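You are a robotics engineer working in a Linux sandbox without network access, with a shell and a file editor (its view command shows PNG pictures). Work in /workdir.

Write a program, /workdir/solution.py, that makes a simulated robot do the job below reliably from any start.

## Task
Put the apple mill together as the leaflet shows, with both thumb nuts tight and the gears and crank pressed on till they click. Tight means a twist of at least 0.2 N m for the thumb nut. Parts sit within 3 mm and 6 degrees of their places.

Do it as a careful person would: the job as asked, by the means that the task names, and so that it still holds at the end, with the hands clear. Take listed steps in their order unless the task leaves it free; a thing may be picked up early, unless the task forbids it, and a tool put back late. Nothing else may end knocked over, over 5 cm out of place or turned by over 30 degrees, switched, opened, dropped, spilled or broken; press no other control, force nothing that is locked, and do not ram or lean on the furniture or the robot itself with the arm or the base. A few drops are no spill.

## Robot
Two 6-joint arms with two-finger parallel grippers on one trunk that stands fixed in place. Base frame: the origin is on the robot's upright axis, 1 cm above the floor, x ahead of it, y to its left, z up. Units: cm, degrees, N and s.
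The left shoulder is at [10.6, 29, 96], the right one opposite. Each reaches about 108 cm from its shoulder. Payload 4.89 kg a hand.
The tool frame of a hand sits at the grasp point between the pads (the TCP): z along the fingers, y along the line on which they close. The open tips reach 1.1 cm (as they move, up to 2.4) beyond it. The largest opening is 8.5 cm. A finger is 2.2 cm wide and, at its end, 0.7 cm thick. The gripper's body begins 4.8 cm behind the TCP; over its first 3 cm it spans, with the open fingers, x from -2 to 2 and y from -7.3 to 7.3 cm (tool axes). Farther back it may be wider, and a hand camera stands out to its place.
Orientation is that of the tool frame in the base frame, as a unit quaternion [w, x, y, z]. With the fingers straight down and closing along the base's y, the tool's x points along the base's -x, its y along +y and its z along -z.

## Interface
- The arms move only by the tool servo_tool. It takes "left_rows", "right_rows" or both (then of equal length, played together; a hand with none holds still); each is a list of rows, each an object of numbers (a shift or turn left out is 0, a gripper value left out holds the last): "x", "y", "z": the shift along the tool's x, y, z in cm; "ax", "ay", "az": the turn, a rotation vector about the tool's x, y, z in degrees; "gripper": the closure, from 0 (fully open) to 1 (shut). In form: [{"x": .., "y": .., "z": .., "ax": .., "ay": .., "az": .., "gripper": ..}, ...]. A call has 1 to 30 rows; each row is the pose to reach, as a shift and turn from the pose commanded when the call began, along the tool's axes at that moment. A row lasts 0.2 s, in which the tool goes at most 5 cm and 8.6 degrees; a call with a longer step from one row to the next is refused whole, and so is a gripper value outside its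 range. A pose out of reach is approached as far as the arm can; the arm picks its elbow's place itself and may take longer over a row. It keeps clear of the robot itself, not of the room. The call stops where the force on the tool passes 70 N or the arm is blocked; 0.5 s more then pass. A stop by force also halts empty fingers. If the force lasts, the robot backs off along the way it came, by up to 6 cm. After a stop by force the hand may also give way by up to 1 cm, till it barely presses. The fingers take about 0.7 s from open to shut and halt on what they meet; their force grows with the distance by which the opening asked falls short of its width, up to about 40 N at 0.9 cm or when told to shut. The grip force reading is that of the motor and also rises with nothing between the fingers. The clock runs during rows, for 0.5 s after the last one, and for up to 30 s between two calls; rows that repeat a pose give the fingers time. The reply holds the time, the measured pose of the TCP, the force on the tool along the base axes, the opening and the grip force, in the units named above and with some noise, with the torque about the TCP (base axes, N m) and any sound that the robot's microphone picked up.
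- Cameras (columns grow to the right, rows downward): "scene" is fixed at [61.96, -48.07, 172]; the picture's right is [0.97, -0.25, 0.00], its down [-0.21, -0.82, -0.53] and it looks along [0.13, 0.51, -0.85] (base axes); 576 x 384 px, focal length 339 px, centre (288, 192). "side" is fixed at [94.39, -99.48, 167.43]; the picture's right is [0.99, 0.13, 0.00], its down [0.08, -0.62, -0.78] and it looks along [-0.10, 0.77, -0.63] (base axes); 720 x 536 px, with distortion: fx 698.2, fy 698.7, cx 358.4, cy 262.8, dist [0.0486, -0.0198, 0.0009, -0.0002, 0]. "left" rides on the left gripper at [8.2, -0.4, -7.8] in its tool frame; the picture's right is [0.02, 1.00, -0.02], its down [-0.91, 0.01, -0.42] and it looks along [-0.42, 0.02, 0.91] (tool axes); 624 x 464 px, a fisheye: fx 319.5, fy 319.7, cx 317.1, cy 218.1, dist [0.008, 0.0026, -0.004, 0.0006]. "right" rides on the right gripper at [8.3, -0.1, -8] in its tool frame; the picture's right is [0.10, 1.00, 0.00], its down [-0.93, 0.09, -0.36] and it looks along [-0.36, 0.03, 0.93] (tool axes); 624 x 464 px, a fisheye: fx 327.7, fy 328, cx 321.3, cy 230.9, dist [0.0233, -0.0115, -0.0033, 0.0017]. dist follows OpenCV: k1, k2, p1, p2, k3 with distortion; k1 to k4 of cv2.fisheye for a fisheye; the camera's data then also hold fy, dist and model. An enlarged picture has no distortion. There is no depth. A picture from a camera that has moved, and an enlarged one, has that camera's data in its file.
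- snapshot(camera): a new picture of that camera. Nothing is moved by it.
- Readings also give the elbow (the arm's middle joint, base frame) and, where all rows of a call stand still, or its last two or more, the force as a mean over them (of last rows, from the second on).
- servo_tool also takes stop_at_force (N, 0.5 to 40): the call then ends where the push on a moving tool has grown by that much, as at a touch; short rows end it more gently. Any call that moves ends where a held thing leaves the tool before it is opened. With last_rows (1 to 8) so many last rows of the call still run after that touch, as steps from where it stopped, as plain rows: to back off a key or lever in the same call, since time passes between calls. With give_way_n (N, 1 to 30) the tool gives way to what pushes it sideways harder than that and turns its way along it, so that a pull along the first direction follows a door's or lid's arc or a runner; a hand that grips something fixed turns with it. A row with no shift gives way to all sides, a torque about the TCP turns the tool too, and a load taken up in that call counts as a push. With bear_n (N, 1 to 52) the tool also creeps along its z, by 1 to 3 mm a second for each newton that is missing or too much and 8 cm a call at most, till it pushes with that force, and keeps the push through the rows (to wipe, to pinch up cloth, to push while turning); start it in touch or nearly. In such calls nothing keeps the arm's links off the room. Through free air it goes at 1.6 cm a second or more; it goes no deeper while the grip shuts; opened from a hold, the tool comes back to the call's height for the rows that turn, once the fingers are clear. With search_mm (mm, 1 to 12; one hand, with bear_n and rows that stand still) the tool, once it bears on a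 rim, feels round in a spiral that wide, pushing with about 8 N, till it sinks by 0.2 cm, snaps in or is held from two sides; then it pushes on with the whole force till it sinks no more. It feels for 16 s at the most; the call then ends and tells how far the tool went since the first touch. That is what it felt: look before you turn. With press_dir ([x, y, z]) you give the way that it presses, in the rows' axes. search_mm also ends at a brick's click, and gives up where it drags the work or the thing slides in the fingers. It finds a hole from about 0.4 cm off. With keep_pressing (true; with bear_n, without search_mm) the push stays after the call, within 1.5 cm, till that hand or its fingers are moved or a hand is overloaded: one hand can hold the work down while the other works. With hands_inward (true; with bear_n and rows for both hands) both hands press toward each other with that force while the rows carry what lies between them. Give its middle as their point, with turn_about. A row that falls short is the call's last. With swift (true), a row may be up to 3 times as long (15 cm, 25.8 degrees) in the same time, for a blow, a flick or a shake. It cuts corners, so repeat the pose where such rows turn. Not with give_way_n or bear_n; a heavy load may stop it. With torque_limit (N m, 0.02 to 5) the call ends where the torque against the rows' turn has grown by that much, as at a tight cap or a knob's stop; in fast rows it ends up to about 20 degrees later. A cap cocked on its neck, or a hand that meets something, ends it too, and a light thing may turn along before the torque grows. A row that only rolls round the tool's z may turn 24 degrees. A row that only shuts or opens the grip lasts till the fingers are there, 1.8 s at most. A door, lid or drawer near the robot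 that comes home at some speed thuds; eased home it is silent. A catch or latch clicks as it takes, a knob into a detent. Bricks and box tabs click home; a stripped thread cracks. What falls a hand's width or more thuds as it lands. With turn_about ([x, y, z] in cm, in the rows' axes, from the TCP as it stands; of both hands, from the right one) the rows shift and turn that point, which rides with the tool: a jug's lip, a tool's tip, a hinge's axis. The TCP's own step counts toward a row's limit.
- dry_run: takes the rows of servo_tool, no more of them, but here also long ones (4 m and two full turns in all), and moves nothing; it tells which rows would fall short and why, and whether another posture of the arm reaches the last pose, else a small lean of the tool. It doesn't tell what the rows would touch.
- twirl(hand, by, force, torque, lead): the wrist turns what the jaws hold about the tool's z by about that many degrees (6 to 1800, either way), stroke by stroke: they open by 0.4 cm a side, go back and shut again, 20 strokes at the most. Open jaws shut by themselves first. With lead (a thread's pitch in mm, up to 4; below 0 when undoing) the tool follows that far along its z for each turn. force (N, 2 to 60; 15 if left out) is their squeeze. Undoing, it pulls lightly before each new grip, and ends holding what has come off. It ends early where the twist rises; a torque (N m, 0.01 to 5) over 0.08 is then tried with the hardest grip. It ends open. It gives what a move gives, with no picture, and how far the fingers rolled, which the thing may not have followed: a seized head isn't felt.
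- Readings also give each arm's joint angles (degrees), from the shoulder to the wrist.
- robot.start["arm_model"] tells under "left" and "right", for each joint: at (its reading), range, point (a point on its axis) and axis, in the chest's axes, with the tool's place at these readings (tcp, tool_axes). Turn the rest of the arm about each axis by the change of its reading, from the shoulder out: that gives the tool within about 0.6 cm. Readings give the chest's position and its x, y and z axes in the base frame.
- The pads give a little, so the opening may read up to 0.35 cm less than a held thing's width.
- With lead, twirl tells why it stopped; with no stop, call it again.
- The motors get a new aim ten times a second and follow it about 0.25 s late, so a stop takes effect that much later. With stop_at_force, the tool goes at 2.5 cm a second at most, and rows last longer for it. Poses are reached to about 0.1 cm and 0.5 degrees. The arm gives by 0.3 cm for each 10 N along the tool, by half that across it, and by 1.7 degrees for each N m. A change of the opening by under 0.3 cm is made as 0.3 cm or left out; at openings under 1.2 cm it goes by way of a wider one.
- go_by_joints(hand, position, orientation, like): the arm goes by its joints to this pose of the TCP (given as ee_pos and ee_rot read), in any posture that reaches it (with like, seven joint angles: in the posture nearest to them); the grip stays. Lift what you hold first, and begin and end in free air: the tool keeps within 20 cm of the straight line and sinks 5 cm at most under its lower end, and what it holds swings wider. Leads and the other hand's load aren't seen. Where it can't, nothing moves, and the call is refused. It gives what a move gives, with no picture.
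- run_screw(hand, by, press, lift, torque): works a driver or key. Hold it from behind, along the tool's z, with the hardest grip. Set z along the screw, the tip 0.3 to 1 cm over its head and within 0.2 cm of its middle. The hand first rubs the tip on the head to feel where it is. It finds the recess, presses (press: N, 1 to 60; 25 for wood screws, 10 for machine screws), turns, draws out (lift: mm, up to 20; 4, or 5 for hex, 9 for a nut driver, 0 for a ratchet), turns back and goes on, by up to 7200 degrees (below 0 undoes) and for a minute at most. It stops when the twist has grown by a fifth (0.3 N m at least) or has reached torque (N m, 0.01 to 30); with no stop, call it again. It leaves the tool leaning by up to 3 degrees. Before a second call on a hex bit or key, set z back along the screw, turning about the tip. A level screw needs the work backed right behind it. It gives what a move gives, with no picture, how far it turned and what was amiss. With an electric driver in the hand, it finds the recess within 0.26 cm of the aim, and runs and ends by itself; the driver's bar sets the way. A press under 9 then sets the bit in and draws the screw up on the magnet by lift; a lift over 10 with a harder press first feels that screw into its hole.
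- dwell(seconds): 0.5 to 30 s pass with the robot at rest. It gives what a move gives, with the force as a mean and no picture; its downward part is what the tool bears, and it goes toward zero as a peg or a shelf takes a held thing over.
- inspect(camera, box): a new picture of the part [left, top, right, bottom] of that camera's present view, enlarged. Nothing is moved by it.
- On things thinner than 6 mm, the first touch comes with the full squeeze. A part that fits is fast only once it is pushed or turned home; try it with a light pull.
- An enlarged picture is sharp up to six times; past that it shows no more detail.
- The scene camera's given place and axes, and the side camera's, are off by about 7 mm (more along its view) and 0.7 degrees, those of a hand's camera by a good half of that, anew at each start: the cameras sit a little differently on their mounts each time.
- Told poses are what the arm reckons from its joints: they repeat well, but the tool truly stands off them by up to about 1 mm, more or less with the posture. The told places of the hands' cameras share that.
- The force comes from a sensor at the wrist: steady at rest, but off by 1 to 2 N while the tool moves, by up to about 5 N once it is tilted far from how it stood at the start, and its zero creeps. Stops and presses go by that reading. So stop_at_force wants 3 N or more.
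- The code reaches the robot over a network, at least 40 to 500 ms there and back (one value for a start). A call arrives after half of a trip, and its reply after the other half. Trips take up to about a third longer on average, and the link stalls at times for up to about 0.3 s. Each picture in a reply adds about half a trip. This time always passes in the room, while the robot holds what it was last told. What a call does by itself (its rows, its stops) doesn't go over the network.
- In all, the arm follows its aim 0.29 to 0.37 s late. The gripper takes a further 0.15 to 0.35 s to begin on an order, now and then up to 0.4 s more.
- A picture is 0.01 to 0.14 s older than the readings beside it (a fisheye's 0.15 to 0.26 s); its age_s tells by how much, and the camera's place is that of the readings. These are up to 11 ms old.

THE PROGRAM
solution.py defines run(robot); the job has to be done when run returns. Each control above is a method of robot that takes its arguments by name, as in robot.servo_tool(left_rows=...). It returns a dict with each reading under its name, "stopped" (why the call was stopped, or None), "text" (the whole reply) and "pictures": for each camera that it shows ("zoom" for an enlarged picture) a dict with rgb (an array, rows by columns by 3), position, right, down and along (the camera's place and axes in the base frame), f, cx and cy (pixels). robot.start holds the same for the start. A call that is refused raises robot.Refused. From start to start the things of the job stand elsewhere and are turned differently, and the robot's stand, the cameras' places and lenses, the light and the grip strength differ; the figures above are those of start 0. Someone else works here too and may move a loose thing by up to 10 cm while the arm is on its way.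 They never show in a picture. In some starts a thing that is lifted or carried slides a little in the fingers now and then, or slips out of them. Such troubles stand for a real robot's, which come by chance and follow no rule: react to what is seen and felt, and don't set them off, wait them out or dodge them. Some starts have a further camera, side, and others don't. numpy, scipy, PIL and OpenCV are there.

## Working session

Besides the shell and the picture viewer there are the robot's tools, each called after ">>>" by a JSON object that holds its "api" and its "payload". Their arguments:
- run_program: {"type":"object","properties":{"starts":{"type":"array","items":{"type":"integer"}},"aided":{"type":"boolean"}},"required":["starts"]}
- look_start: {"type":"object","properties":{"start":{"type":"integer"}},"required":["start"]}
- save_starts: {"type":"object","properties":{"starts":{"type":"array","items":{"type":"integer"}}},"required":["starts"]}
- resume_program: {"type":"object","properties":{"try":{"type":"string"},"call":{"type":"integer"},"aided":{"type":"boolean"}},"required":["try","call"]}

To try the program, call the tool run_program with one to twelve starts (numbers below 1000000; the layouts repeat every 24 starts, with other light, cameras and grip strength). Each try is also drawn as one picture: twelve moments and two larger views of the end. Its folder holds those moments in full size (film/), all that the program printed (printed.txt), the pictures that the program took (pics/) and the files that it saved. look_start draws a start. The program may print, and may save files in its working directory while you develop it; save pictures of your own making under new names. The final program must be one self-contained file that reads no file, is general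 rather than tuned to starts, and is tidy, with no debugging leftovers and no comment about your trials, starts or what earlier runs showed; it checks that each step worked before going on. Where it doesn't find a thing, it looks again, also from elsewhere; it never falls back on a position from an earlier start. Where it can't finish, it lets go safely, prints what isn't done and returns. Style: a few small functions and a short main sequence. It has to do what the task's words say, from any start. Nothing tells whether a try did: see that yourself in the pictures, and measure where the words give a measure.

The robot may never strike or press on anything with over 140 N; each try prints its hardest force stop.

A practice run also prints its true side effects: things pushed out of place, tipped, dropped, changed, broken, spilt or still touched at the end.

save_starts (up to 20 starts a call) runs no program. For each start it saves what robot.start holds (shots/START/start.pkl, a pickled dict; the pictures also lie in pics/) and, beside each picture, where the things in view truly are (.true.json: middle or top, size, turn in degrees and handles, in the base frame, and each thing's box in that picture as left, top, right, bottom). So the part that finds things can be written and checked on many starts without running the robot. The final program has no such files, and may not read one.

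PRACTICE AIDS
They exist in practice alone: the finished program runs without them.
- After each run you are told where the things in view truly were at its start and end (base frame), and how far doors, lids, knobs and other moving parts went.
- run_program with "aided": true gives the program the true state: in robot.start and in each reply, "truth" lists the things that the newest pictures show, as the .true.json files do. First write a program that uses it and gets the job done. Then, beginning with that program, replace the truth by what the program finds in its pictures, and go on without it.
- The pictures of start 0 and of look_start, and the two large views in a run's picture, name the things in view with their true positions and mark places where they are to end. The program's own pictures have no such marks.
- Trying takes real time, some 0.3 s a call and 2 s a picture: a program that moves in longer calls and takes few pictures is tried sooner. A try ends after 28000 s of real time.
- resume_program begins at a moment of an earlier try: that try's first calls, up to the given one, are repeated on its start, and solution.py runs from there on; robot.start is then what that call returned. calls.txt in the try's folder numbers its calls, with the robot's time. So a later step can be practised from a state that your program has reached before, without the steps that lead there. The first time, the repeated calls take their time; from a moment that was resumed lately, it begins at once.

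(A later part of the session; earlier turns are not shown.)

```bash
cd /workdir; md5sum solution.py; cat > /tmp/ends045.txt <<'EOF'
156: mill frame middle [75.9, 17.0, 81.0], turned -44.0 degrees; pulp dish middle [76.9, 17.8, 77.5], turned -44.0 degrees; long roller middle [77.7, 14.7, 85.3], turned -44.0 degrees; short roller middle [74.4, 19.5, 85.3], turned -44.0 degrees; scraper board middle [81.6, 13.3, 86.2], turned -44.0 degrees; bearing bar middle [81.7, 23.0, 86.6], turned -44.0 degrees; scraper board middle [72.0, 22.4, 86.2], turned -44.0 degrees; bearing bar middle [71.9, 12.7, 86.6], turned -44.0 degrees; hopper middle [76.8, 17.8, 92.6], turned -43.0 degrees; finger guard middle [76.8, 17.8, 96.6], turned -43.0 degrees; large gear middle [72.3, 9.0, 85.3], turned -44.0 degrees; small gear middle [68.1, 13.0, 85.3], turned 136.0 degrees; crank middle [69.3, 5.8, 82.3], turned -44.0 degrees; thumb nut middle [81.7, 23.0, 88.2], turned 23.0 degrees; thumb nut middle [71.8, 12.7, 88.2], turned 27.0 degrees
172: mill frame middle [73.1, 20.6, 80.6], turned -31.0 degrees; pulp dish middle [73.8, 21.6, 77.1], turned 149.0 degrees; long roller middle [75.4, 18.7, 84.9], turned -31.0 degrees; short roller middle [71.0, 22.7, 84.9], turned -31.0 degrees; scraper board middle [79.4, 18.3, 85.8], turned -31.0 degrees; bearing bar middle [77.4, 27.8, 86.2], turned -31.0 degrees; scraper board middle [68.1, 25.1, 85.8], turned -31.0 degrees; bearing bar middle [70.1, 15.6, 86.2], turned 149.0 degrees; hopper middle [73.8, 21.6, 92.2], turned -31.0 degrees; finger guard middle [73.8, 21.7, 96.2], turned -31.0 degrees; large gear middle [71.4, 12.0, 84.9], turned -31.0 degrees; small gear middle [66.3, 15.0, 84.9], turned -31.0 degrees; crank middle [69.1, 8.3, 81.9], turned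 -31.0 degrees; thumb nut middle [70.1, 15.6, 87.8], turned -15.0 degrees
168: mill frame middle [72.9, 5.7, 80.1], turned -160.0 degrees; pulp dish middle [73.4, 4.6, 76.7], turned 20.0 degrees; long roller middle [70.0, 5.1, 84.5], turned -160.0 degrees; short roller middle [75.8, 6.0, 84.5], turned -160.0 degrees; scraper board middle [67.0, 2.3, 85.4], turned -160.0 degrees; bearing bar middle [70.9, 11.3, 85.8], turned 20.0 degrees; scraper board middle [79.5, 6.7, 85.4], turned -160.0 degrees; bearing bar middle [75.8, -2.1, 85.8], turned -160.0 degrees; hopper middle [73.1, 4.5, 91.8], turned -160.0 degrees; finger guard middle [73.0, 4.5, 95.8], turned -160.0 degrees; large gear middle [67.3, 12.5, 84.5], turned -160.0 degrees; small gear middle [72.7, 14.5, 84.5], turned -160.0 degrees; crank middle [65.7, 16.5, 81.5], turned -160.0 degrees; thumb nut middle [70.9, 11.2, 87.4], turned -10.0 degrees; thumb nut middle [75.7, -2.2, 87.4], turned 163.0 degrees
178: mill frame middle [74.7, 5.2, 82.0], turned -3.0 degrees; pulp dish middle [74.7, 6.4, 78.6], turned -3.0 degrees; long roller middle [77.6, 4.7, 86.4], turned -3.0 degrees; short roller middle [71.8, 6.1, 86.4], turned -3.0 degrees; scraper board middle [81.3, 6.1, 87.3], turned 177.0 degrees; bearing bar middle [75.1, 13.6, 87.7], turned -3.0 degrees; scraper board middle [68.1, 6.8, 87.3], turned -3.0 degrees; bearing bar middle [74.4, -0.6, 87.7], turned 177.0 degrees; hopper middle [74.7, 6.5, 93.7], turned -4.0 degrees; finger guard middle [74.7, 6.5, 97.7], turned -4.0 degrees; large gear middle [77.2, -3.2, 86.4], turned 177.0 degrees; small gear middle [71.4, -2.9, 86.4], turned -3.0 degrees; crank middle [77.1, -7.5, 83.4], turned -3.0 degrees; thumb nut middle [75.0, 13.6, 89.3], turned -142.0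 degrees; thumb nut middle [74.4, -0.6, 89.3], turned -50.0 degrees
158: mill frame middle [75.3, -7.6, 81.4], turned -18.0 degrees; pulp dish middle [75.7, -6.4, 77.9], turned 161.0 degrees; long roller middle [77.9, -8.9, 85.8], turned -18.0 degrees; short roller middle [72.8, -6.0, 85.7], turned -18.0 degrees; scraper board middle [81.9, -8.4, 86.6], turned -18.0 degrees; bearing bar middle [78.0, 0.4, 87.0], turned -18.0 degrees; scraper board middle [69.4, -4.3, 86.6], turned -18.0 degrees; bearing bar middle [73.5, -13.1, 87.0], turned 161.0 degrees; hopper middle [75.7, -6.3, 93.0], turned 161.0 degrees; finger guard middle [75.6, -6.2, 97.1], turned -19.0 degrees; large gear middle [75.5, -16.4, 85.7], turned 162.0 degrees; small gear middle [69.9, -14.5, 85.7], turned 162.0 degrees; crank middle [74.2, -20.5, 82.8], turned -18.0 degrees; thumb nut middle [73.4, -13.1, 88.6], turned 35.0 degrees; thumb nut middle [77.9, 0.3, 88.6], turned 24.0 degrees
177: mill frame middle [74.8, 14.4, 81.8], turned 4.0 degrees; pulp dish middle [74.8, 15.6, 78.4], turned -175.0 degrees; long roller middle [77.7, 14.3, 86.2], turned 4.0 degrees; short roller middle [71.8, 14.9, 86.2], turned 5.0 degrees; scraper board middle [68.1, 15.1, 87.1], turned 4.0 degrees; bearing bar middle [75.3, 8.6, 87.5], turned -176.0 degrees; scraper board middle [81.3, 16.2, 87.1], turned 4.0 degrees; bearing bar middle [74.1, 22.8, 87.5], turned 4.0 degrees; hopper middle [74.7, 15.7, 93.5], turned 4.0 degrees; finger guard middle [74.6, 15.7, 97.5], turned 4.0 degrees; large gear middle [78.3, 6.4, 86.2], turned 4.0 degrees; small gear middle [72.6, 5.9, 86.2], turned -175.0 degrees; crank middle [78.7, 2.1, 83.2], turned 4.0 degrees; thumb nut middle [74.1, 22.7, 89.1], turned 135.0 degrees; thumb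 nut middle [75.2, 8.6, 89.1], turned 154.0 degrees
EOF
python3 dev/judge.py < /tmp/ends045.txt
ls runs/045_start172 runs/045_start172/film; ls runs/045_start172/pics | tail -20; ls runs/044_start18
grep -n -i twirl runs/045_start172/calls.txt | cut -c1-260
```

```text
cf32a112dd190a91c431b103d71a58c4  solution.py
156 14 [(0.17, 'pulp dish', [0.16, 0.02, -0.02], 0), (0.13, 'crank', [0.13, 0.01, -0.02], 0), (0.12, 'finger guard', [0.09, -0.05, -0.05], 1)] turn 1
172 13 [(0.11, 'long roller', [0.05, -0.09, -0.02], 0), (0.09, 'pulp dish', [0.08, -0.03, -0.02], 0), (0.09, 'large gear', [0.07, 0.05, -0.02], 0)] turn 0
168 14 [(0.33, 'finger guard', [0.32, -0.09, 0.05], 0), (0.25, 'hopper', [0.22, -0.05, 0.1], 0), (0.19, 'crank', [0.17, 0.04, 0.08], 0)] turn 0
178 14 [(0.2, 'crank', [0.16, 0.09, 0.08], 0), (0.18, 'thumb nut', [-0.14, 0.05, 0.1], 41), (0.13, 'hopper', [-0.07, 0.05, 0.1], -1)] turn 1
158 14 [(0.23, 'finger guard', [-0.15, 0.17, 0.05], -1), (0.13, 'small gear', [-0.1, 0.07, -0.02], 0), (0.13, 'bearing bar', [0.1, 0.09, -0.0], 0)] turn 1
177 14 [(0.19, 'crank', [0.13, 0.11, 0.08], 0), (0.17, 'bearing bar', [-0.11, 0.08, 0.1], 0), (0.16, 'thumb nut', [-0.12, -0.02, 0.1], -49)] turn 1
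runs/045_start172:
calls.txt
film
film.png
pics
printed.txt
solution.py

runs/045_start172/film:
00_0s.png
01_41s.png
02_104s.png
03_145s.png
04_206s.png
05_260s.png
06_404s.png
07_501s.png
08_771s.png
09_1137s.png
10_1263s.png
11_1424s.png
494_left.json
494_left.png
496_left.json
496_left.png
507_left.json
507_left.png
510_left.json
510_left.png
512_left.json
512_left.png
519_left.json
519_left.png
521_left.json
521_left.png
523_left.json
523_left.png
524_left.json
524_left.png
531_left.json
531_left.png
calls.txt
film
film.png
pics
printed.txt
solution.py
270:270 706.7 s twirl
271:271 771.0 s twirl
272:272 805.7 s twirl
293:293 905.2 s twirl
294:294 969.9 s twirl
295:295 1005.6 s twirl
```

View /workdir/runs/045_start172/film.png

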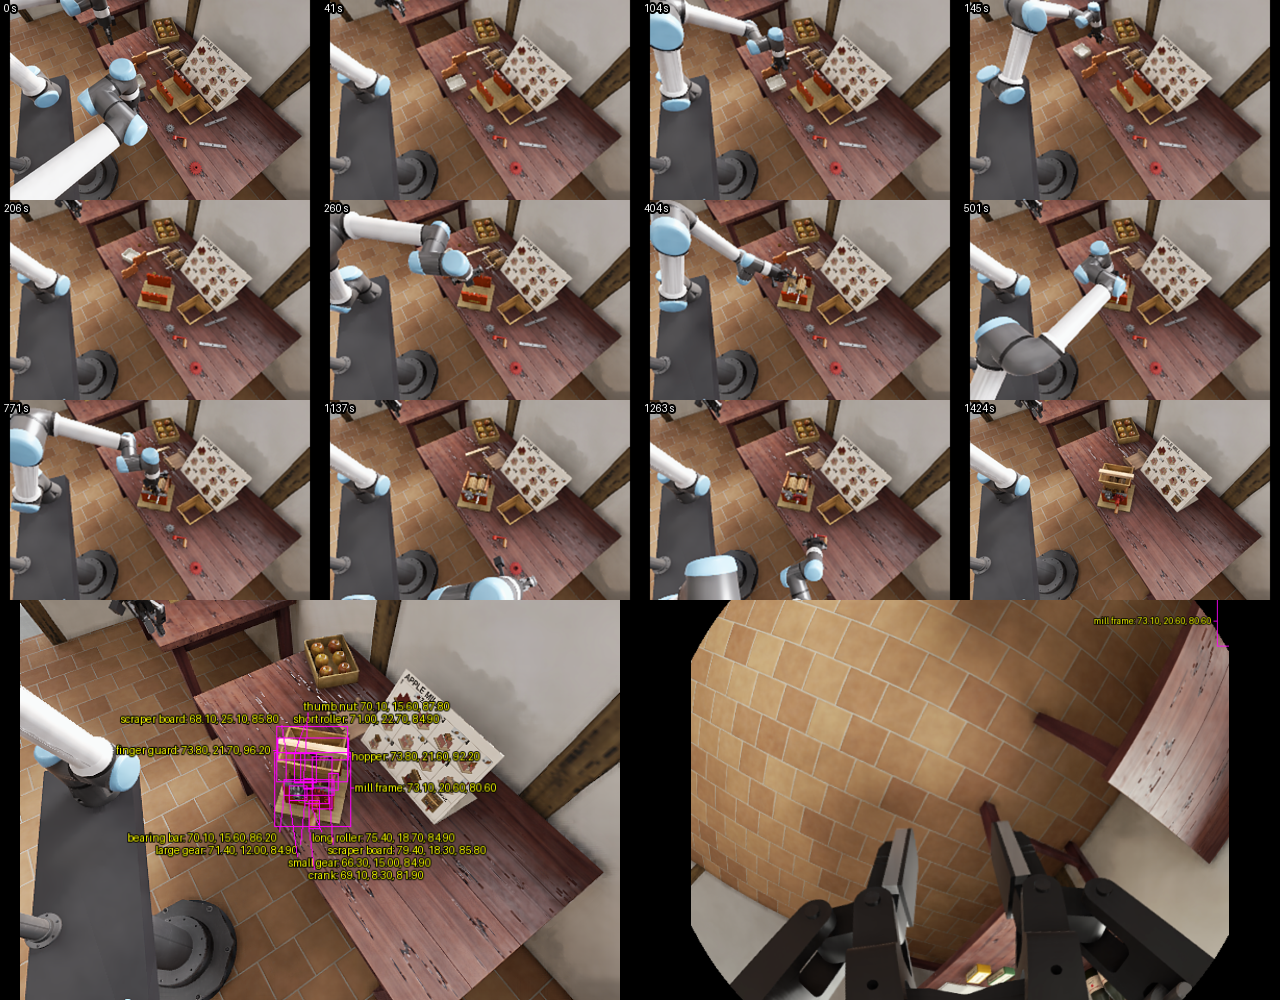

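```bash
cd /workdir; wc -l src/*; grep -n -i "hopper\|guard" solution.py | cut -c1-200
```

```text
   209 src/a_geometry.py
   220 src/b_parts.py
   170 src/c_vision.py
   185 src/d_arm.py
    57 src/e_calibrate.py
   169 src/f_find.py
   263 src/g_bench.py
   267 src/h_plan.py
    25 src/head.py
   420 src/i_steps.py
    88 src/j_main.py
  2073 total
303:WALL, WALL_TOP, AXLE, AXLE_HEIGHT, HOPPER_HEIGHT = 7.1, 12.15, 2.9, 11.47, 14.48
407:def hopper():
426:    return Kind("hopper", Shape(twice(half)), grips=grips, falls=[turn("x", 78), turn("y", 73.6)])
429:def guard():
435:    return Kind("finger guard", Shape(solids), grips=grips, falls=[ON_SIDE, ON_END, DOWN])
449:FRAME, DISH, BOARD, BAR, NUT, CRANK, HOPPER, GUARD = frame(), dish(), board(), bar(), nut(), crank(), hopper(), guard()
455:PARTS = (DISH, *ROLLERS, BOARD, BAR, NUT, *GEARS, CRANK, HOPPER, GUARD)
1066:STOCK = (FRAME, HOPPER, GUARD, DISH, ROLLER, REST, BOARD, CRANK, LARGE_GEAR, SMALL_GEAR, BAR, NUT, CRATE)
1067:MOVABLE = (HOPPER, GUARD, DISH, BOARD, CRANK, LARGE_GEAR, SMALL_GEAR, BAR, NUT)
1068:LOOKALIKES = {FRAME: [turn("z", 180)], NUT: [shift(z=2) @ DOWN], GUARD: [shift(z=2.2) @ DOWN]}
1341:        """Whether the part lies under the loose hopper's rim, or would be turned against something by the grip."""
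1344:        passes = [(shift(z=6) @ gripped, thing) for thing in others if thing.kind is HOPPER and thing.seat is None]
1561:        last = then.imagine([], [Thing(HOPPER, place @ shift(z=HOPPER_HEIGHT))])
1563:                     if part not in [frame, *blockers] and not can_take(last if part.kind is GUARD else then, part)]
1769:HELD_BY_WALL = (DISH, HOPPER)  # These would tilt if the hand bore on them to feel round.
1810:        self.landmark = bench.all(HOPPER)[0] if seat.kind is GUARD else bench.frame
1924:        """Slides the guard to the middle of the frame, last seen at F, since its play adds to the hopper's."""
1965:        if thing.kind in (HOPPER, CRANK) and thing is not part and gap(thing.shape, thing.pose, WORKROOM, F) < 0:
1975:        elif seat.kind is GUARD:
1999:    yield Seat(HOPPER, shift(z=HOPPER_HEIGHT), UP, 5.2, 2.7)
2000:    yield Seat(GUARD, bench.all(HOPPER)[0].seat @ shift(z=7.2), UP, 4.5, 1.7)
2008:def hopper_bars_guard(bench):
2009:    """Whether the guard lies where the hopper, once it is fitted, keeps the arms from it."""
2010:    bare = bench.imagine(bench.all(HOPPER))
2011:    topped = bare.imagine([], [Thing(HOPPER, bench.frame.pose @ shift(z=HOPPER_HEIGHT))])
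2012:    return any(not can_take(topped, guard) and can_take(bare, guard) for guard in bench.all(GUARD))
2016:    """Fits the next part, or moves the guard out from behind the mill; a hopper that is on comes off for that."""
2018:    if seat and seat.kind in (HOPPER, GUARD) and hopper_bars_guard(bench):
2019:        for part in bench.all(HOPPER) * (seat.kind is GUARD) + bench.all(GUARD):
```

```bash
cd /workdir; cat src/i_*.py
```

```text
# ---------------------------------------------------------------- carrying parts

def grasp(bench, plan):
    arm, part, grip = plan.arm, plan.part, plan.grip
    log('plan', part.kind.name, arm.side, round(plan.cost, 1), 'direct' if plan.direct else 'stopover', plan.end[:3, 3], 'tool z', (plan.start @ grip.pose)[:3, 2], (plan.end @ grip.pose)[:3, 2])  #dbg
    bench.handled, part.grip = part, grip
    bench.park(bench.other(arm))
    bench.put(part, plan.start)
    bench.travel(arm, part.pose @ grip.pose @ shift(z=-BACK), grip.mouth + PLAY)
    bench.confirm(part, arm.look(), lying(part.pose, 0.3, 15 / part.shape.radius))
    T = part.pose @ grip.pose
    if not (arm.slide(T @ shift(z=-5)) and arm.slide(T, 0.5, stop_at_force=6)):
        raise Trouble(f"the fingers met something on their way to the {part.kind.name}")
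    for opening in (grip.width, grip.mouth + RELEASE) * 2 * (grip.shut is not grip):
        arm.follow([T], opening)
    arm.open(0)
    if abs(arm.opening - grip.width) > min(0.45, 0.5 * grip.width):
        raise Trouble(f"the fingers missed the {part.kind.name}")
    along_pads = motion(numbers(inv(arm.pose) @ T) * (1, 0, 1, 0, 1, 0))
    arm.load, part.held = part, along_pads @ inv(grip.shut.pose)


def take(bench, plan):
    grasp(bench, plan)
    if not plan.arm.slide(shift(z=3) @ plan.arm.aim, 0.5, stop_at_force=16):
        let_go(plan.arm)
        raise Trouble(f"the {plan.part.kind.name} is caught on something")


def fit_load(bench, part, view, T, place, angle):
    """Fits a held part near that pose; it can slide along the pads, a gear roll between them, and the dish sag."""
    closing, rolling, sagging = abs(part.held[1, :3]), UP * (part.kind in GEARS), 0.6 + 0.25 * angle * (part.kind is DISH)
    sigma = np.r_[place * (1 - closing) + 0.05 * closing, sagging * (1 - closing) + angle * (closing + rolling)]
    if T is part.pose: return logged(part, [view], fit(part.kind.close_up, T, [view], sigma, bench.besides(part), coarse=place > 0.2), bench.besides(part))  #dbg
    return fit(part.kind.close_up, T, [view], sigma, bench.besides(part), coarse=place > 0.2)


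def slides(bench, arm, view):
    """Fits of the load as if it had slid in the fingers, each with a doubt; a slide straight down has the least."""
    part, down = arm.load, arm.pose[:3, 1] * arm.pose[2, 1] - UP
    yield 1.8, fit_load(bench, part, view, part.pose, 0.5, 5)
    if part.kind not in (NUT, *GEARS):
        yield 0.8, max((fit_load(bench, part, view, shift(*down * depth) @ part.pose, 0.12, 2.5)
                        for depth in np.arange(0.3, 2, 0.25)), key=evidence)


def see_load(bench, arm, view):
    """Measures how the load sits in the fingers."""
    part = arm.load
    part.pose = arm.pose @ part.held
    still = fit_load(bench, part, view, part.pose, 0.08, 0.5)
    options = [(still.score, still.pose if still.count > 250 and still.score > 0.55 else part.pose)]
    options += [(slid.score - min(0.15, doubt / math.sqrt(slid.count)), slid.pose)
                for doubt, slid in slides(bench, arm, view) if slid.count > 40 and is_seen(part.kind, slid)]
    if max(options, key=first) is not options[0]: log('    SLID', numbers(inv(part.pose) @ max(options, key=first)[1]))  #dbg
    part.pose = max(options, key=first)[1]
    part.held = inv(arm.pose) @ part.pose


def let_go(arm):
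    part, arm.load = arm.load, None
    arm.open(max(arm.opening, part.grip.width + RELEASE))
    arm.slide(arm.aim @ shift(z=-BACK))


def set_down(bench, arm, spot):
    part = arm.load
    bench.travel(arm, shift(z=3) @ spot @ inv(part.held))
    see_load(bench, arm, arm.look())
    T = spot @ inv(part.held)
    if arm.slide(shift(z=0.6) @ T, 0.5, stop_at_force=6):
        arm.slide(shift(z=-0.8) @ T, 0.1, stop_at_force=4)
    let_go(arm)
    bench.put(part, spot)
    bench.confirm(part, arm.look(), lying(spot, 0.3, 15 / part.shape.radius))


def fetch(bench, part, goal):
    """Gets the part into a hand that can bring it to the goal; a fallen one is first laid the right way up."""
    if part.has_fallen():
        move_aside(bench, part)
    for _ in range(5):
        plan = plan_carry(bench, part, goal)
        if plan is NO_PLAN:
            make_room(bench, part, goal, 0)
            continue
        take(bench, plan)
        if plan.direct:
            return plan
        set_down(bench, plan.arm, plan.end)
    raise Trouble(f"the {part.kind.name} can't be brought to its place")


def make_room(bench, part, goal, depth):
    """Moves aside a neighbour that keeps the hands from the part or from its goal."""
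    ends = [(part.shape, T) for T in (part.pose, goal.poses[0])]
    near = sorted((thing for thing in bench.loose() + [bench.frame] * (not bench.fitted()) if thing is not part),
                  key=lambda thing: min(gap(*end, thing.shape, thing.pose, 30) for end in ends) + 30 * (thing is bench.frame))
    for count, thing in enumerate(near if depth < 3 else (), 1):
        plan = plan_carry(bench.imagine(near[:count]), part, goal)
        if plan is NO_PLAN:
            continue
        keep_out = [(part.shape, plan.end)]
        for T in (plan.start @ plan.grip.pose, plan.end @ plan.grip.pose):
            balls = arm_balls(plan.arm.side, posture(plan.arm.side, T))[0][LOWER_ARM]
            keep_out += [(jaws(WIDEST), T), (plan.arm.housing, T), *((BALL, shift(*ball)) for ball in balls)]
        if thing is not bench.frame:
            return move_aside(bench, thing, keep_out, depth + 1)
        ways = Ways(bench, stays=part)
        for _, way, blockers in ways.best(np.where(ways.gaps(keep_out) > 3, 0, np.inf)):
            return move_frame(bench, way, blockers, depth + 1)
    raise Trouble(f"there is no way to move the {part.kind.name}")


def move_aside(bench, part, keep_out=(), depth=0):
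    for _ in range(5):
        plan = plan_aside(bench, part, [*keep_out, *bench.reserved])
        if plan is NO_PLAN:
            make_room(bench, part, Goal([part.pose]), depth)
            continue
        take(bench, plan)
        set_down(bench, plan.arm, plan.end)
        if plan.direct:
            return
    raise Trouble(f"there is no room for the {part.kind.name}")


def stands_at(thing, T):
    return np.less(apart(thing.pose, T), (1.5, 4)).all()


def shove(arm, poses):
    """Leads the frame through the poses till it sticks, or its wall has slid and twisted in the fingers."""
    for k in range(0, len(poses), 30):
        is_stuck = not arm.follow(poses[k:k + 30], stop_at_force=40)
        if is_stuck or arm.opening > arm.load.grip.width + 0.4 and arm.force[2] > -5:
            return


def move_frame(bench, way, blockers, depth=0):
    """Clears the way and slides the frame along it; lifted by one wall, it would pry the fingers open.

    Where its far edge catches on the table, it is taken by the other wall next."""
    frame, eased = bench.frame, shift(z=0.8)
    bench.reserved += [(BASE, T) for T in way[::2]]
    for part in blockers:
        if stands_at(frame, way[0]):
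            move_aside(bench, part, depth=depth)
    while len(way) > 1 and stands_at(frame, way[0]):
        plan, count = plan_shove(bench, way)
        arm, tools = plan.arm, eased @ way[:count] @ plan.grip.pose
        grasp(bench, plan)
        arm.slide(eased @ arm.aim)
        shove(arm, [T for A, B in zip([arm.aim, *tools[1:]], tools[1:]) for T in straight(A, B, 0.5, 2.6)])
        arm.slide(shift(z=tools[0, 2, 3] - eased[2, 3] - arm.pose[2, 3]) @ arm.pose, 0.3)
        let_go(arm)
        frame.pose = shift(*frame.pose[:2, 3], bench.table) @ turn("z", heading(frame.pose))
        bench.confirm(frame, arm.look(), lying(frame.pose, 0.5, 1.5))
        way = way[count - 1:]
        for grip in FRAME.grips if not stands_at(frame, way[0]) else ():
            grip.cost = STALLED * (grip.pose[1, 3] * plan.grip.pose[1, 3] > 0)


def stand_frame(bench):
    """Stands the frame where both arms can work on it, after moving the parts that it would hit or hem in."""
    for _ in range(8):
        way, blockers = plan_workplace(bench)
        bench.reserved = [(WORKROOM, way[-1])]
        move_frame(bench, way, blockers)
        if stands_at(bench.frame, way[-1]):
            return
    raise Trouble("the frame can't be brought to a workplace")


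def empty_hand(bench, arm):
    """Puts down what the hand holds, or draws it back from what it may stand round, and parks it."""
    part = arm.load
    if part and part.kind is FRAME:
        let_go(arm)
    elif part and arm.has_lost_hold():
        bench.lose(part)
        let_go(arm)
    elif part:
        for spot in itertools.islice(free_spots(bench, part, (66, arm.pose[1, 3])), 300):
            cost, end = Holds(bench, arm, part, Goal([spot]), RELEASE).best(part.grip.shut)
            if cost < 9:
                set_down(bench, arm, end)
                break
    elif bench.table and arm.pose[2, 3] < bench.table + 28 and bench.room(arm, arm.pose, arm.opening, enough=2) < 2:
        arm.open(arm.opening + RELEASE)
        arm.slide(arm.aim @ shift(z=-5), 0.5, stop_at_force=10)
    bench.park(arm)


# ---------------------------------------------------------------- fitting parts

OUT = np.array([0.0, -1.0, 0.0])
FIRST_TURN = 120
SPIRAL = [shift(*turn("z", 137.5 * k)[:2, 0] * 0.065 * math.sqrt(k)) for k in (*range(2, 22), 0)]
TWISTS = [turn("z", s * angle) for angle in (3, 6, 9, 12) for s in SIDES]
HELD_BY_WALL = (DISH, HOPPER)  # These would tilt if the hand bore on them to feel round.
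STANDING = np.array([0.2, 0.2, 0.08, 0.2, 0.2, 0.6])

# The kind of part, where it goes on the frame, and the way out from there. So far along that way it is
# well clear of the frame (entry), about to touch it (hover), and as far in as it goes freely (stop).
Seat = namedtuple("Seat", "kind pose way entry hover stop", defaults=[0.0])


def on_shaft(x, y):
    return shift(x, y, AXLE_HEIGHT) @ turn("x", 90)


def meshing(small):
    """The large gear's place, turned so that its teeth go between those of the small one."""
    angle = heading(turn("x", -90) @ small.seat)
    return on_shaft(AXLE, -8.15) @ turn("z", (180 - 12 * angle) / 16)


def sits_at(part, T):
    middle = shift(*part.shape.middle)
    return np.less(apart(part.pose @ middle, T @ middle), (0.18 if part.kind is DISH else 0.27, 5)).all()


def prop(bench, x):
    """Sets the shut fingers against the back wall, behind a shaft, so that the frame can't give way."""
    F = bench.frame.pose
    arm, T = rear_arm(bench, F), plan_prop(bench, F, x)
    if T is None:
        raise Trouble("the other hand can't get behind the frame")
    arm.open(0)
    bench.travel(arm, T @ shift(z=-4))
    arm.slide(T, 0.5, stop_at_force=5)
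    arm.slide(shift(*F[:3, :3] @ OUT * 2.4) @ T, 0.1, stop_at_force=4)


class Fitting:
    """A held part on its way into its seat."""

    def __init__(self, bench, plan, seat):
        self.bench, self.arm, self.part, self.seat = bench, plan.arm, plan.part, seat
        self.place, self.aside, self.arm.clicked = inv(bench.frame.pose) @ plan.end, np.eye(4), False
        self.landmark = bench.all(HOPPER)[0] if seat.kind is GUARD else bench.frame

    def tool(self, distance):
        off = self.seat.pose @ shift(z=distance) @ self.aside @ inv(self.seat.pose)
        return self.bench.frame.pose @ off @ self.place @ inv(self.part.held)

    def distance(self):
        return (inv(self.bench.frame.pose) @ self.arm.pose @ self.part.held - self.place)[:3, 3] @ self.seat.way

    def inward(self):
        return self.bench.frame.pose[:3, :3] @ -self.seat.way

    def sight(self, slack=1):
        view = self.arm.look()
        see_load(self.bench, self.arm, view)
        self.bench.confirm(self.landmark, view, STANDING * (slack, slack, 1, 1, 1, slack))
        if self.part.kind is LARGE_GEAR and self.distance() > 3:
            self.mesh(view)

    def mesh(self, view):
        """Sees how the small gear's teeth stand now."""
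        small = self.bench.all(SMALL_GEAR)[0]
        found = self.bench.measure(small, [view], (0.08, 0.08, 0.08, 0.5, 0.5, 8))
        if is_seen(SMALL_GEAR, found):
            small.seat = small.seat @ turn("z", heading(inv(small.pose) @ found.pose))
            self.place = min(meshing(small) @ LARGE_GEAR.alike, key=lambda T: apart(T, self.place)[1])

    def line_up(self):
        self.aside = np.eye(4)
        self.sight(2)
        for _ in range(3):
            self.arm.slide(self.tool(self.seat.hover), 0.5, stop_at_force=6)
            self.sight()
            log('    hover off', numbers(inv(self.tool(self.seat.hover) @ self.part.held) @ self.part.pose))  #dbg
            if np.less(apart(self.part.pose, self.tool(self.seat.hover) @ self.part.held), (0.1, 0.55)).all():
                break

    def is_in(self, slack=0.18):
        log('    distance', round(self.distance(), 2))  #dbg
        return self.distance() < self.seat.stop + slack

    def withdraw(self):
        """Draws the part out again; False if it holds fast."""
        before = self.distance()
        out = shift(*self.inward() * min(0, before - self.seat.entry)) @ self.arm.aim
        return self.arm.slide(out, 0.15, stop_at_force=4 if self.seat.stop else 10) \
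            or self.distance() > before + 0.6 and self.withdraw()

    def advance(self):
        self.arm.slide(self.tool(self.seat.stop - 0.3), 0.2 if self.seat.way is UP else 0.12,
                       stop_at_force=3.5 if self.part.kind in HELD_BY_WALL else 6)

    def peck(self, tries):
        """Where the part has caught, eases it off and tries it a little aside."""
        middle, caught = self.aside, self.distance()
        for aside in tries:
            if self.is_in():
                return
            if self.distance() < caught - 0.5:
                return self.peck(tries)
            self.arm.slide(self.tool(caught + 0.25), 0.2)
            self.aside = middle @ aside
            if self.arm.slide(self.tool(caught + 0.25), 0.1, stop_at_force=5):
                self.advance()

    def insert(self):
        if self.seat.way is OUT:
            self.sight(2)
            prop(self.bench, self.place[0, 3])
        for attempt in range(3):
            self.line_up()
            checkpoint(self.bench, 'hover ' + self.part.kind.name)  #dbg
            self.advance()
            if self.part.kind is LARGE_GEAR and 1.1 < self.distance() < 1.7:
                self.peck(TWISTS)
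            if self.part.kind in HELD_BY_WALL or attempt == 2:
                self.peck(SPIRAL)
            elif attempt or not self.is_in():
                self.arm.feel(self.inward())
            self.sight()
            if self.is_in(0.18 if self.seat.stop else 0.5) and (self.part.kind is not NUT or self.start_thread()):
                return
            self.withdraw()
        raise Trouble(f"the {self.part.kind.name} doesn't go into its place")

    def start_thread(self):
        """Turns the nut on without letting go of it, and tries it with a light pull."""
        nut, held = shift(z=-0.12) @ self.arm.pose @ self.part.held, self.part.held
        self.arm.follow([nut @ turn("z", -angle) @ inv(held) for angle in range(0, FIRST_TURN + 1, 8)])
        self.arm.slide(self.arm.pose)
        return not self.withdraw() and self.is_in()

    def tighten(self):
        self.place = self.place @ turn("z", -FIRST_TURN)
        height, self.part.held = self.distance(), inv(self.part.grip.pose)
        self.arm.open(self.part.grip.width + RELEASE)
        self.arm.slide(self.tool(height), 0.2)
        for _ in range(5):
            self.arm.call("twirl", hand=self.arm.side, by=1800, torque=0.35, lead=1.25)
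            if "torque asked for" in self.arm.stopped and self.distance() < height - 0.3:
                return
        let_go(self.arm)
        raise Trouble("the thumb nut doesn't come tight")

    def press(self):
        """Pushes harder and harder till the part clicks home, and takes the other hand off the frame."""
        start, before, helper = self.arm.pose, self.arm.force, self.bench.other(self.arm)
        for depth in np.arange(0.4, 5.5, 0.25):
            if self.arm.clicked or apart(start, self.arm.pose)[0] > 2.8 or norm(self.arm.force - before) > 56:
                break
            self.arm.slide(shift(*self.inward() * depth) @ start)
        self.arm.slide(self.arm.pose)
        helper.slide(shift(*self.inward() * 1.5) @ helper.aim @ shift(z=-3), 1)
        if not self.arm.clicked and self.withdraw():
            raise Trouble(f"the {self.part.kind.name} doesn't click home")

    def centre(self, F):
        """Slides the guard to the middle of the frame, last seen at F, since its play adds to the hopper's."""
        bench, frame = self.bench, self.bench.frame
        if apart(frame.pose, F)[0] < 0.7:
            bench.put(frame, F)
            bench.put(frame, bench.measure(frame, [self.arm.look()], STANDING).pose)
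            self.arm.slide(shift(z=0.05 + 0.03 * max(0, self.arm.force[2])) @ self.arm.pose)
            for _ in range(3):
                off = (frame.pose @ self.place - self.part.pose)[:2, 3]
                log('    off centre', off)  #dbg
                if norm(off) > 0.06:
                    self.arm.slide(shift(*off + 0.03 * unit(off)) @ self.arm.aim, 0.05, stop_at_force=5)

    def leave(self):
        """Lets go, and checks that the part sits in its place."""
        bench, part = self.bench, self.part
        let_go(self.arm)
        view, part.seat = self.arm.look(), self.place
        bench.confirm(self.landmark, view, STANDING * (3, 3, 1, 1, 1, 3))
        found = bench.measure(part, [view], (0.15, 0.15, 0.15, 1.5, 1.5, 1.5))
        log('   seated', part.kind.name, round(found.score, 2), numbers(inv(part.pose) @ found.pose))  #dbg
        bench.handled = None
        if not (self.seat.stop or is_seen(part.kind, found) and sits_at(part, found.pose)):
            part.seat, part.pose = None, found.pose
            raise Trouble(f"the {part.kind.name} doesn't sit in its place")
        checkpoint(bench, 'done ' + part.kind.name)  #dbg


def mount(bench, seat):
    """Fits the part for this seat; of two alike, it takes one that had got lost, else the one more to the seat's side."""
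    F = bench.frame.pose
    loose = [part for part in bench.all(seat.kind) if part.seat is None]
    if not loose:
        raise Trouble(f"the {seat.kind.name} is not to be seen")
    for part, place in itertools.product(loose, seat.pose @ seat.kind.alike):
        if not seat.stop and sits_at(part, F @ place):
            part.seat = place
            log('   seated by itself')  #dbg
            return
    part = max(loose, key=lambda part: part.pose[1, 3] * (F @ seat.pose - F)[1, 3])
    if any(thing.kind is seat.kind for thing in bench.lost):
        part = max(reversed(loose), key=lambda part: is_propped(part.shape, shift(z=-1) @ part.pose, [(MILL.shape, F)]))
    goal = Goal([F @ seat.pose], F[:3, :3] @ seat.way * seat.entry, HANDS if seat.way is UP else [bench.other(rear_arm(bench, F)).side],
                FIRST_TURN * (seat.kind is NUT), True)
    bench.reserved = [(WORKROOM, F)]
    for thing in bench.loose() if seat.way is OUT else ():
        if thing.kind in (HOPPER, CRANK) and thing is not part and gap(thing.shape, thing.pose, WORKROOM, F) < 0:
            move_aside(bench, thing)
    fitting = Fitting(bench, fetch(bench, part, goal), seat)
    bench.travel(fitting.arm, fitting.tool(seat.entry))
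    try:
        fitting.insert()
        if seat.kind is NUT:
            fitting.tighten()
        elif seat.way is OUT:
            fitting.press()
        elif seat.kind is GUARD:
            fitting.centre(F)
    except Trouble:
        if fitting.arm.load:
            fitting.withdraw()
        raise
    fitting.leave()
```

```bash
cd /workdir; tail -70 runs/045_start168/calls.txt | tr '\n' ';'; echo; ls runs/045_start168/pics/*.png | tail -22 | tr '\n' ' '; echo; ls runs/045_start172/pics/*.png | tail -40 | xargs -n1 basename | tr '\n' ' '; cat mont.py
```

```text
413 1383.5 s servo_tool;414 1387.8 s servo_tool;415 1388.2 s snapshot;416 1391.0 s servo_tool;417 1391.3 s snapshot;418 1396.9 s servo_tool;419 1397.2 s snapshot;420 1399.0 s servo_tool;421 1400.3 s servo_tool;422 1401.8 s servo_tool;423 1403.2 s servo_tool;424 1404.5 s servo_tool;425 1406.0 s servo_tool;426 1407.4 s servo_tool;427 1408.8 s servo_tool;428 1410.2 s servo_tool;429 1411.6 s servo_tool;430 1413.1 s servo_tool;431 1414.4 s servo_tool;432 1416.7 s servo_tool;433 1419.3 s servo_tool;434 1421.4 s servo_tool;435 1421.7 s snapshot;436 1427.9 s servo_tool;437 1435.0 s servo_tool;438 1435.4 s snapshot;439 1437.2 s servo_tool;440 1440.6 s servo_tool;441 1442.2 s servo_tool;442 1444.6 s servo_tool;443 1450.6 s servo_tool;444 1451.0 s snapshot;445 1453.8 s servo_tool;446 1454.2 s snapshot;447 1458.9 s servo_tool;448 1459.3 s snapshot;449 1461.4 s servo_tool;450 1463.4 s servo_tool;451 1463.8 s snapshot;452 1471.1 s servo_tool;453 1475.7 s servo_tool;454 1476.1 s snapshot;455 1478.0 s servo_tool;456 1481.4 s servo_tool;457 1483.2 s servo_tool;458 1485.6 s servo_tool;459 1491.4 s servo_tool;460 1491.7 s snapshot;461 1494.4 s servo_tool;462 1494.7 s snapshot;463 1496.9 s servo_tool;464 1502.1 s servo_tool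;465 1503.5 s servo_tool;466 1503.8 s snapshot;467 1510.5 s servo_tool;468 1510.9 s snapshot;469 1513.6 s servo_tool;470 1514.0 s snapshot;471 1517.7 s servo_tool;472 1535.3 s servo_tool;473 1536.8 s servo_tool;474 1537.1 s snapshot;475 1537.7 s snapshot;476 1539.3 s servo_tool;477 1541.6 s servo_tool;478 1543.3 s servo_tool;479 1545.4 s servo_tool;480 1547.4 s servo_tool;481 1547.7 s snapshot;482 1554.6 s servo_tool;
runs/045_start168/pics/444_right.png runs/045_start168/pics/449_right.png runs/045_start168/pics/453_left.png runs/045_start168/pics/460_left.png runs/045_start168/pics/465_left.png runs/045_start168/pics/467_left.png runs/045_start168/pics/470_left.png runs/045_start168/pics/486_left.png runs/045_start168/pics/489_right.png runs/045_start168/pics/495_right.png runs/045_start168/pics/497_right.png runs/045_start168/pics/499_right.png runs/045_start168/pics/502_right.png runs/045_start168/pics/506_left.png runs/045_start168/pics/512_left.png runs/045_start168/pics/514_left.png runs/045_start168/pics/518_left.png runs/045_start168/pics/520_left.png runs/045_start168/pics/522_left.png runs/045_start168/pics/526_left.png runs/045_start168/pics/527_left.png runs/045_start168/pics/533_left.png 
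388_right.png 390_right.png 392_right.png 394_right.png 396_right.png 398_right.png 401_right.png 404_left.png 406_left.png 408_left.png 410_left.png 412_left.png 414_left.png 416_left.png 419_right.png 427_right.png 432_right.png 434_right.png 437_right.png 443_right.png 446_right.png 453_right.png 458_right.png 461_right.png 468_right.png 473_right.png 475_right.png 477_right.png 485_right.png 488_left.png 494_left.png 496_left.png 507_left.png 510_left.png 512_left.png 519_left.png 521_left.png 523_left.png 524_left.png 531_left.png import sys
from PIL import Image
def mont(files,out,cols=2,scale=1):
    ims=[Image.open(f).convert('RGB') for f in files]
    w=max(i.width for i in ims);h=max(i.height for i in ims)
    W=Image.new('RGB',(w*cols,h*((len(ims)+cols-1)//cols)))
    for k,i in enumerate(ims): W.paste(i,(w*(k%cols),h*(k//cols)))
    if scale!=1: W=W.resize((int(W.width*scale),int(W.height*scale)),Image.LANCZOS)
    W.save(out)
if __name__=='__main__':
    mont(sys.argv[4:],sys.argv[1],int(sys.argv[2]),float(sys.argv[3]))
```

```bash
cd /workdir; P=runs/045_start168/pics; python3 mont.py /tmp/m168.png 3 0.9 $P/512_left.png $P/518_left.png $P/522_left.png $P/526_left.png $P/527_left.png $P/533_left.png; P=runs/045_start172/pics; python3 mont.py /tmp/m172.png 3 0.9 $P/404_left.png $P/488_left.png $P/494_left.png $P/507_left.png $P/521_left.png $P/531_left.png; cat src/j_main.py; cat dev/wrap.py; sed -n 405,436p solution.py
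```

```text
# ---------------------------------------------------------------- the job

MOST_STEPS = 20


def seats(bench):
    """The leaflet's steps in their order; each is worked out when its turn has come."""
    yield Seat(DISH, shift(z=1.45), UP, 13, 1.2)
    yield from (Seat(kind, shift(x, 0, AXLE_HEIGHT), UP, 5.5, 1.8) for kind, x in rollers(bench.frame.pose))
    yield from (Seat(BOARD, shift(6.6 * s, 0, 8.05), UP, 7.1, 4.5) for s in SIDES)
    yield from (Seat(BAR, shift(0, WALL * s, WALL_TOP), UP, 5.2, 2.55) for s in SIDES)
    yield from (Seat(NUT, shift(0, WALL * s, 13.35), UP, 4, 1.35, 0.78) for s in SIDES)
    yield Seat(SMALL_GEAR, on_shaft(-AXLE, -8.15), OUT, 6, 3.1, 0.2)
    yield Seat(LARGE_GEAR, meshing(bench.all(SMALL_GEAR)[0]), OUT, 8, 5.4, 0.2)
    yield Seat(CRANK, on_shaft(AXLE, -11.1), OUT, 5.3, 2.4, 0.2)
    yield Seat(HOPPER, shift(z=HOPPER_HEIGHT), UP, 5.2, 2.7)
    yield Seat(GUARD, bench.all(HOPPER)[0].seat @ shift(z=7.2), UP, 4.5, 1.7)


def next_seat(bench):
    return next((seat for seat in seats(bench)
                 if not any(part.kind is seat.kind and apart(part.seat, seat.pose)[0] < 2 for part in bench.fitted())), None)


def hopper_bars_guard(bench):
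    """Whether the guard lies where the hopper, once it is fitted, keeps the arms from it."""
    bare = bench.imagine(bench.all(HOPPER))
    topped = bare.imagine([], [Thing(HOPPER, bench.frame.pose @ shift(z=HOPPER_HEIGHT))])
    return any(not can_take(topped, guard) and can_take(bare, guard) for guard in bench.all(GUARD))


def mount_next(bench):
    """Fits the next part, or moves the guard out from behind the mill; a hopper that is on comes off for that."""
    seat = next_seat(bench)
    if seat and seat.kind in (HOPPER, GUARD) and hopper_bars_guard(bench):
        for part in bench.all(HOPPER) * (seat.kind is GUARD) + bench.all(GUARD):
            part.seat = None
            move_aside(bench, part)
    elif seat:
        mount(bench, seat)


def clear_hands(bench):
    for arm in sorted(bench.arms, key=lambda arm: arm.load is not None):
        empty_hand(bench, arm)


def persist(bench, step):
    """Does a step; after a mishap it clears the hands, looks over the table and tries anew, rather by another grip."""
    for attempt in range(8):
        try:
            if attempt or bench.frame is None:
                clear_hands(bench)
                bench.survey()
            step(bench)
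            return True
        except (Trouble, ValueError) as trouble:
            log('TROUBLE', trouble, '' if isinstance(trouble, Trouble) else __import__('traceback').format_exc())  #dbg
            print(f"Mishap: {trouble}.")
            if bench.handled:
                bench.handled.grip.cost += 0.7
    return False


def lower_load(bench, arm):
    if arm.load:
        with suppress(Trouble):
            arm.slide(shift(z=bench.table - arm.pose[2, 3]) @ arm.aim, 0.4, stop_at_force=4)
        let_go(arm)


def finish(bench):
    """Leaves both hands empty and clear; a load with no free way to a place is lowered where it is."""
    for arm in sorted(bench.arms, key=lambda arm: arm.load is not None):
        for step in (empty_hand, empty_hand, lower_load, Bench.park):
            with suppress(Trouble):
                step(bench, arm)


def run(robot):
    bench = Bench(robot)
    for step in [stand_frame] + [mount_next] * MOST_STEPS:
        if not (persist(bench, step) and next_seat(bench)):
            break
    finish(bench)
    fitted = [part.kind for part in bench.fitted()]
    missing = [kind.name for kind in PARTS if fitted.count(kind) < kind.count]
    print(f"Not fitted: {', '.join(missing)}." if missing else "The mill is put together.")
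import traceback
_run = run
def run(robot):
    try: _run(robot)
    except Exception: log(traceback.format_exc()); print(traceback.format_exc()[-600:])
    dump()


def hopper():
    def corner(z):
        share = max(0, z - 2.3) / 6.2
        return 6 + 3 * share, 5 + 1.8 * share

    def side(z):
        x, y = corner(z)
        return np.array([(-x, y, z), (x, y, z), (x - 0.63, y - 0.62, z), (0.63 - x, y - 0.62, z)])

    def end(z, start=-99, stop=99):
        x, y = corner(z)
        return np.array([(x, max(start, -y), z), (x, min(stop, y), z),
                         (x - 0.63, min(stop, y - 0.62), z), (x - 0.63, max(start, 0.62 - y), z)])

    half = [Solid(side(0), side(2.3)), Solid(side(2.3), side(8.5)), Solid(end(0), end(2.3)), Solid(end(2.3), end(7.7)),
            Solid(end(7.7, stop=-1.25), end(8.5, stop=-1.25)), Solid(end(7.7, 1.25), end(8.5, 1.25)),
            box((6, 6.85), span(3), (1.2, 1.92))]
    grips = pinches(shift(0, 5.7, 5.8) @ turn("x", -16.2), 0.6, range(-40, 41, 10))
    grips += pinches(shift(7.1, 0, 5.2) @ ACROSS @ turn("x", 25.8), 0.57, range(-20, 21, 10), 0.5)
    return Kind("hopper", Shape(twice(half)), grips=grips, falls=[turn("x", 78), turn("y", 73.6)])


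def guard():
    wide = span(1.2)
    solids = [box(span(10.2), wide, (0.5, 2.2)), box(span(7.7), wide, (0, 0.5))] + twice([box((8.73, 10.2), wide, (0, 0.5))])
    grips = [g for x in (0, -4, 4) for g in pinches(shift(x, 0, 0.3), 2.4, TILTS, abs(x) / 2)]
    grips += pinches(shift(0, -0.9, 1.1) @ inv(ON_SIDE), 2.2, SLANTS, ROUGH) + pinches(shift(z=1.9) @ DOWN, 2.4, SLANTS, ROUGH)
    grips += skew_pinches([shift(x, 0, 0.3) for x in (0, -4, 4)], 2.4, 2.2)
    return Kind("finger guard", Shape(solids), grips=grips, falls=[ON_SIDE, ON_END, DOWN])
```

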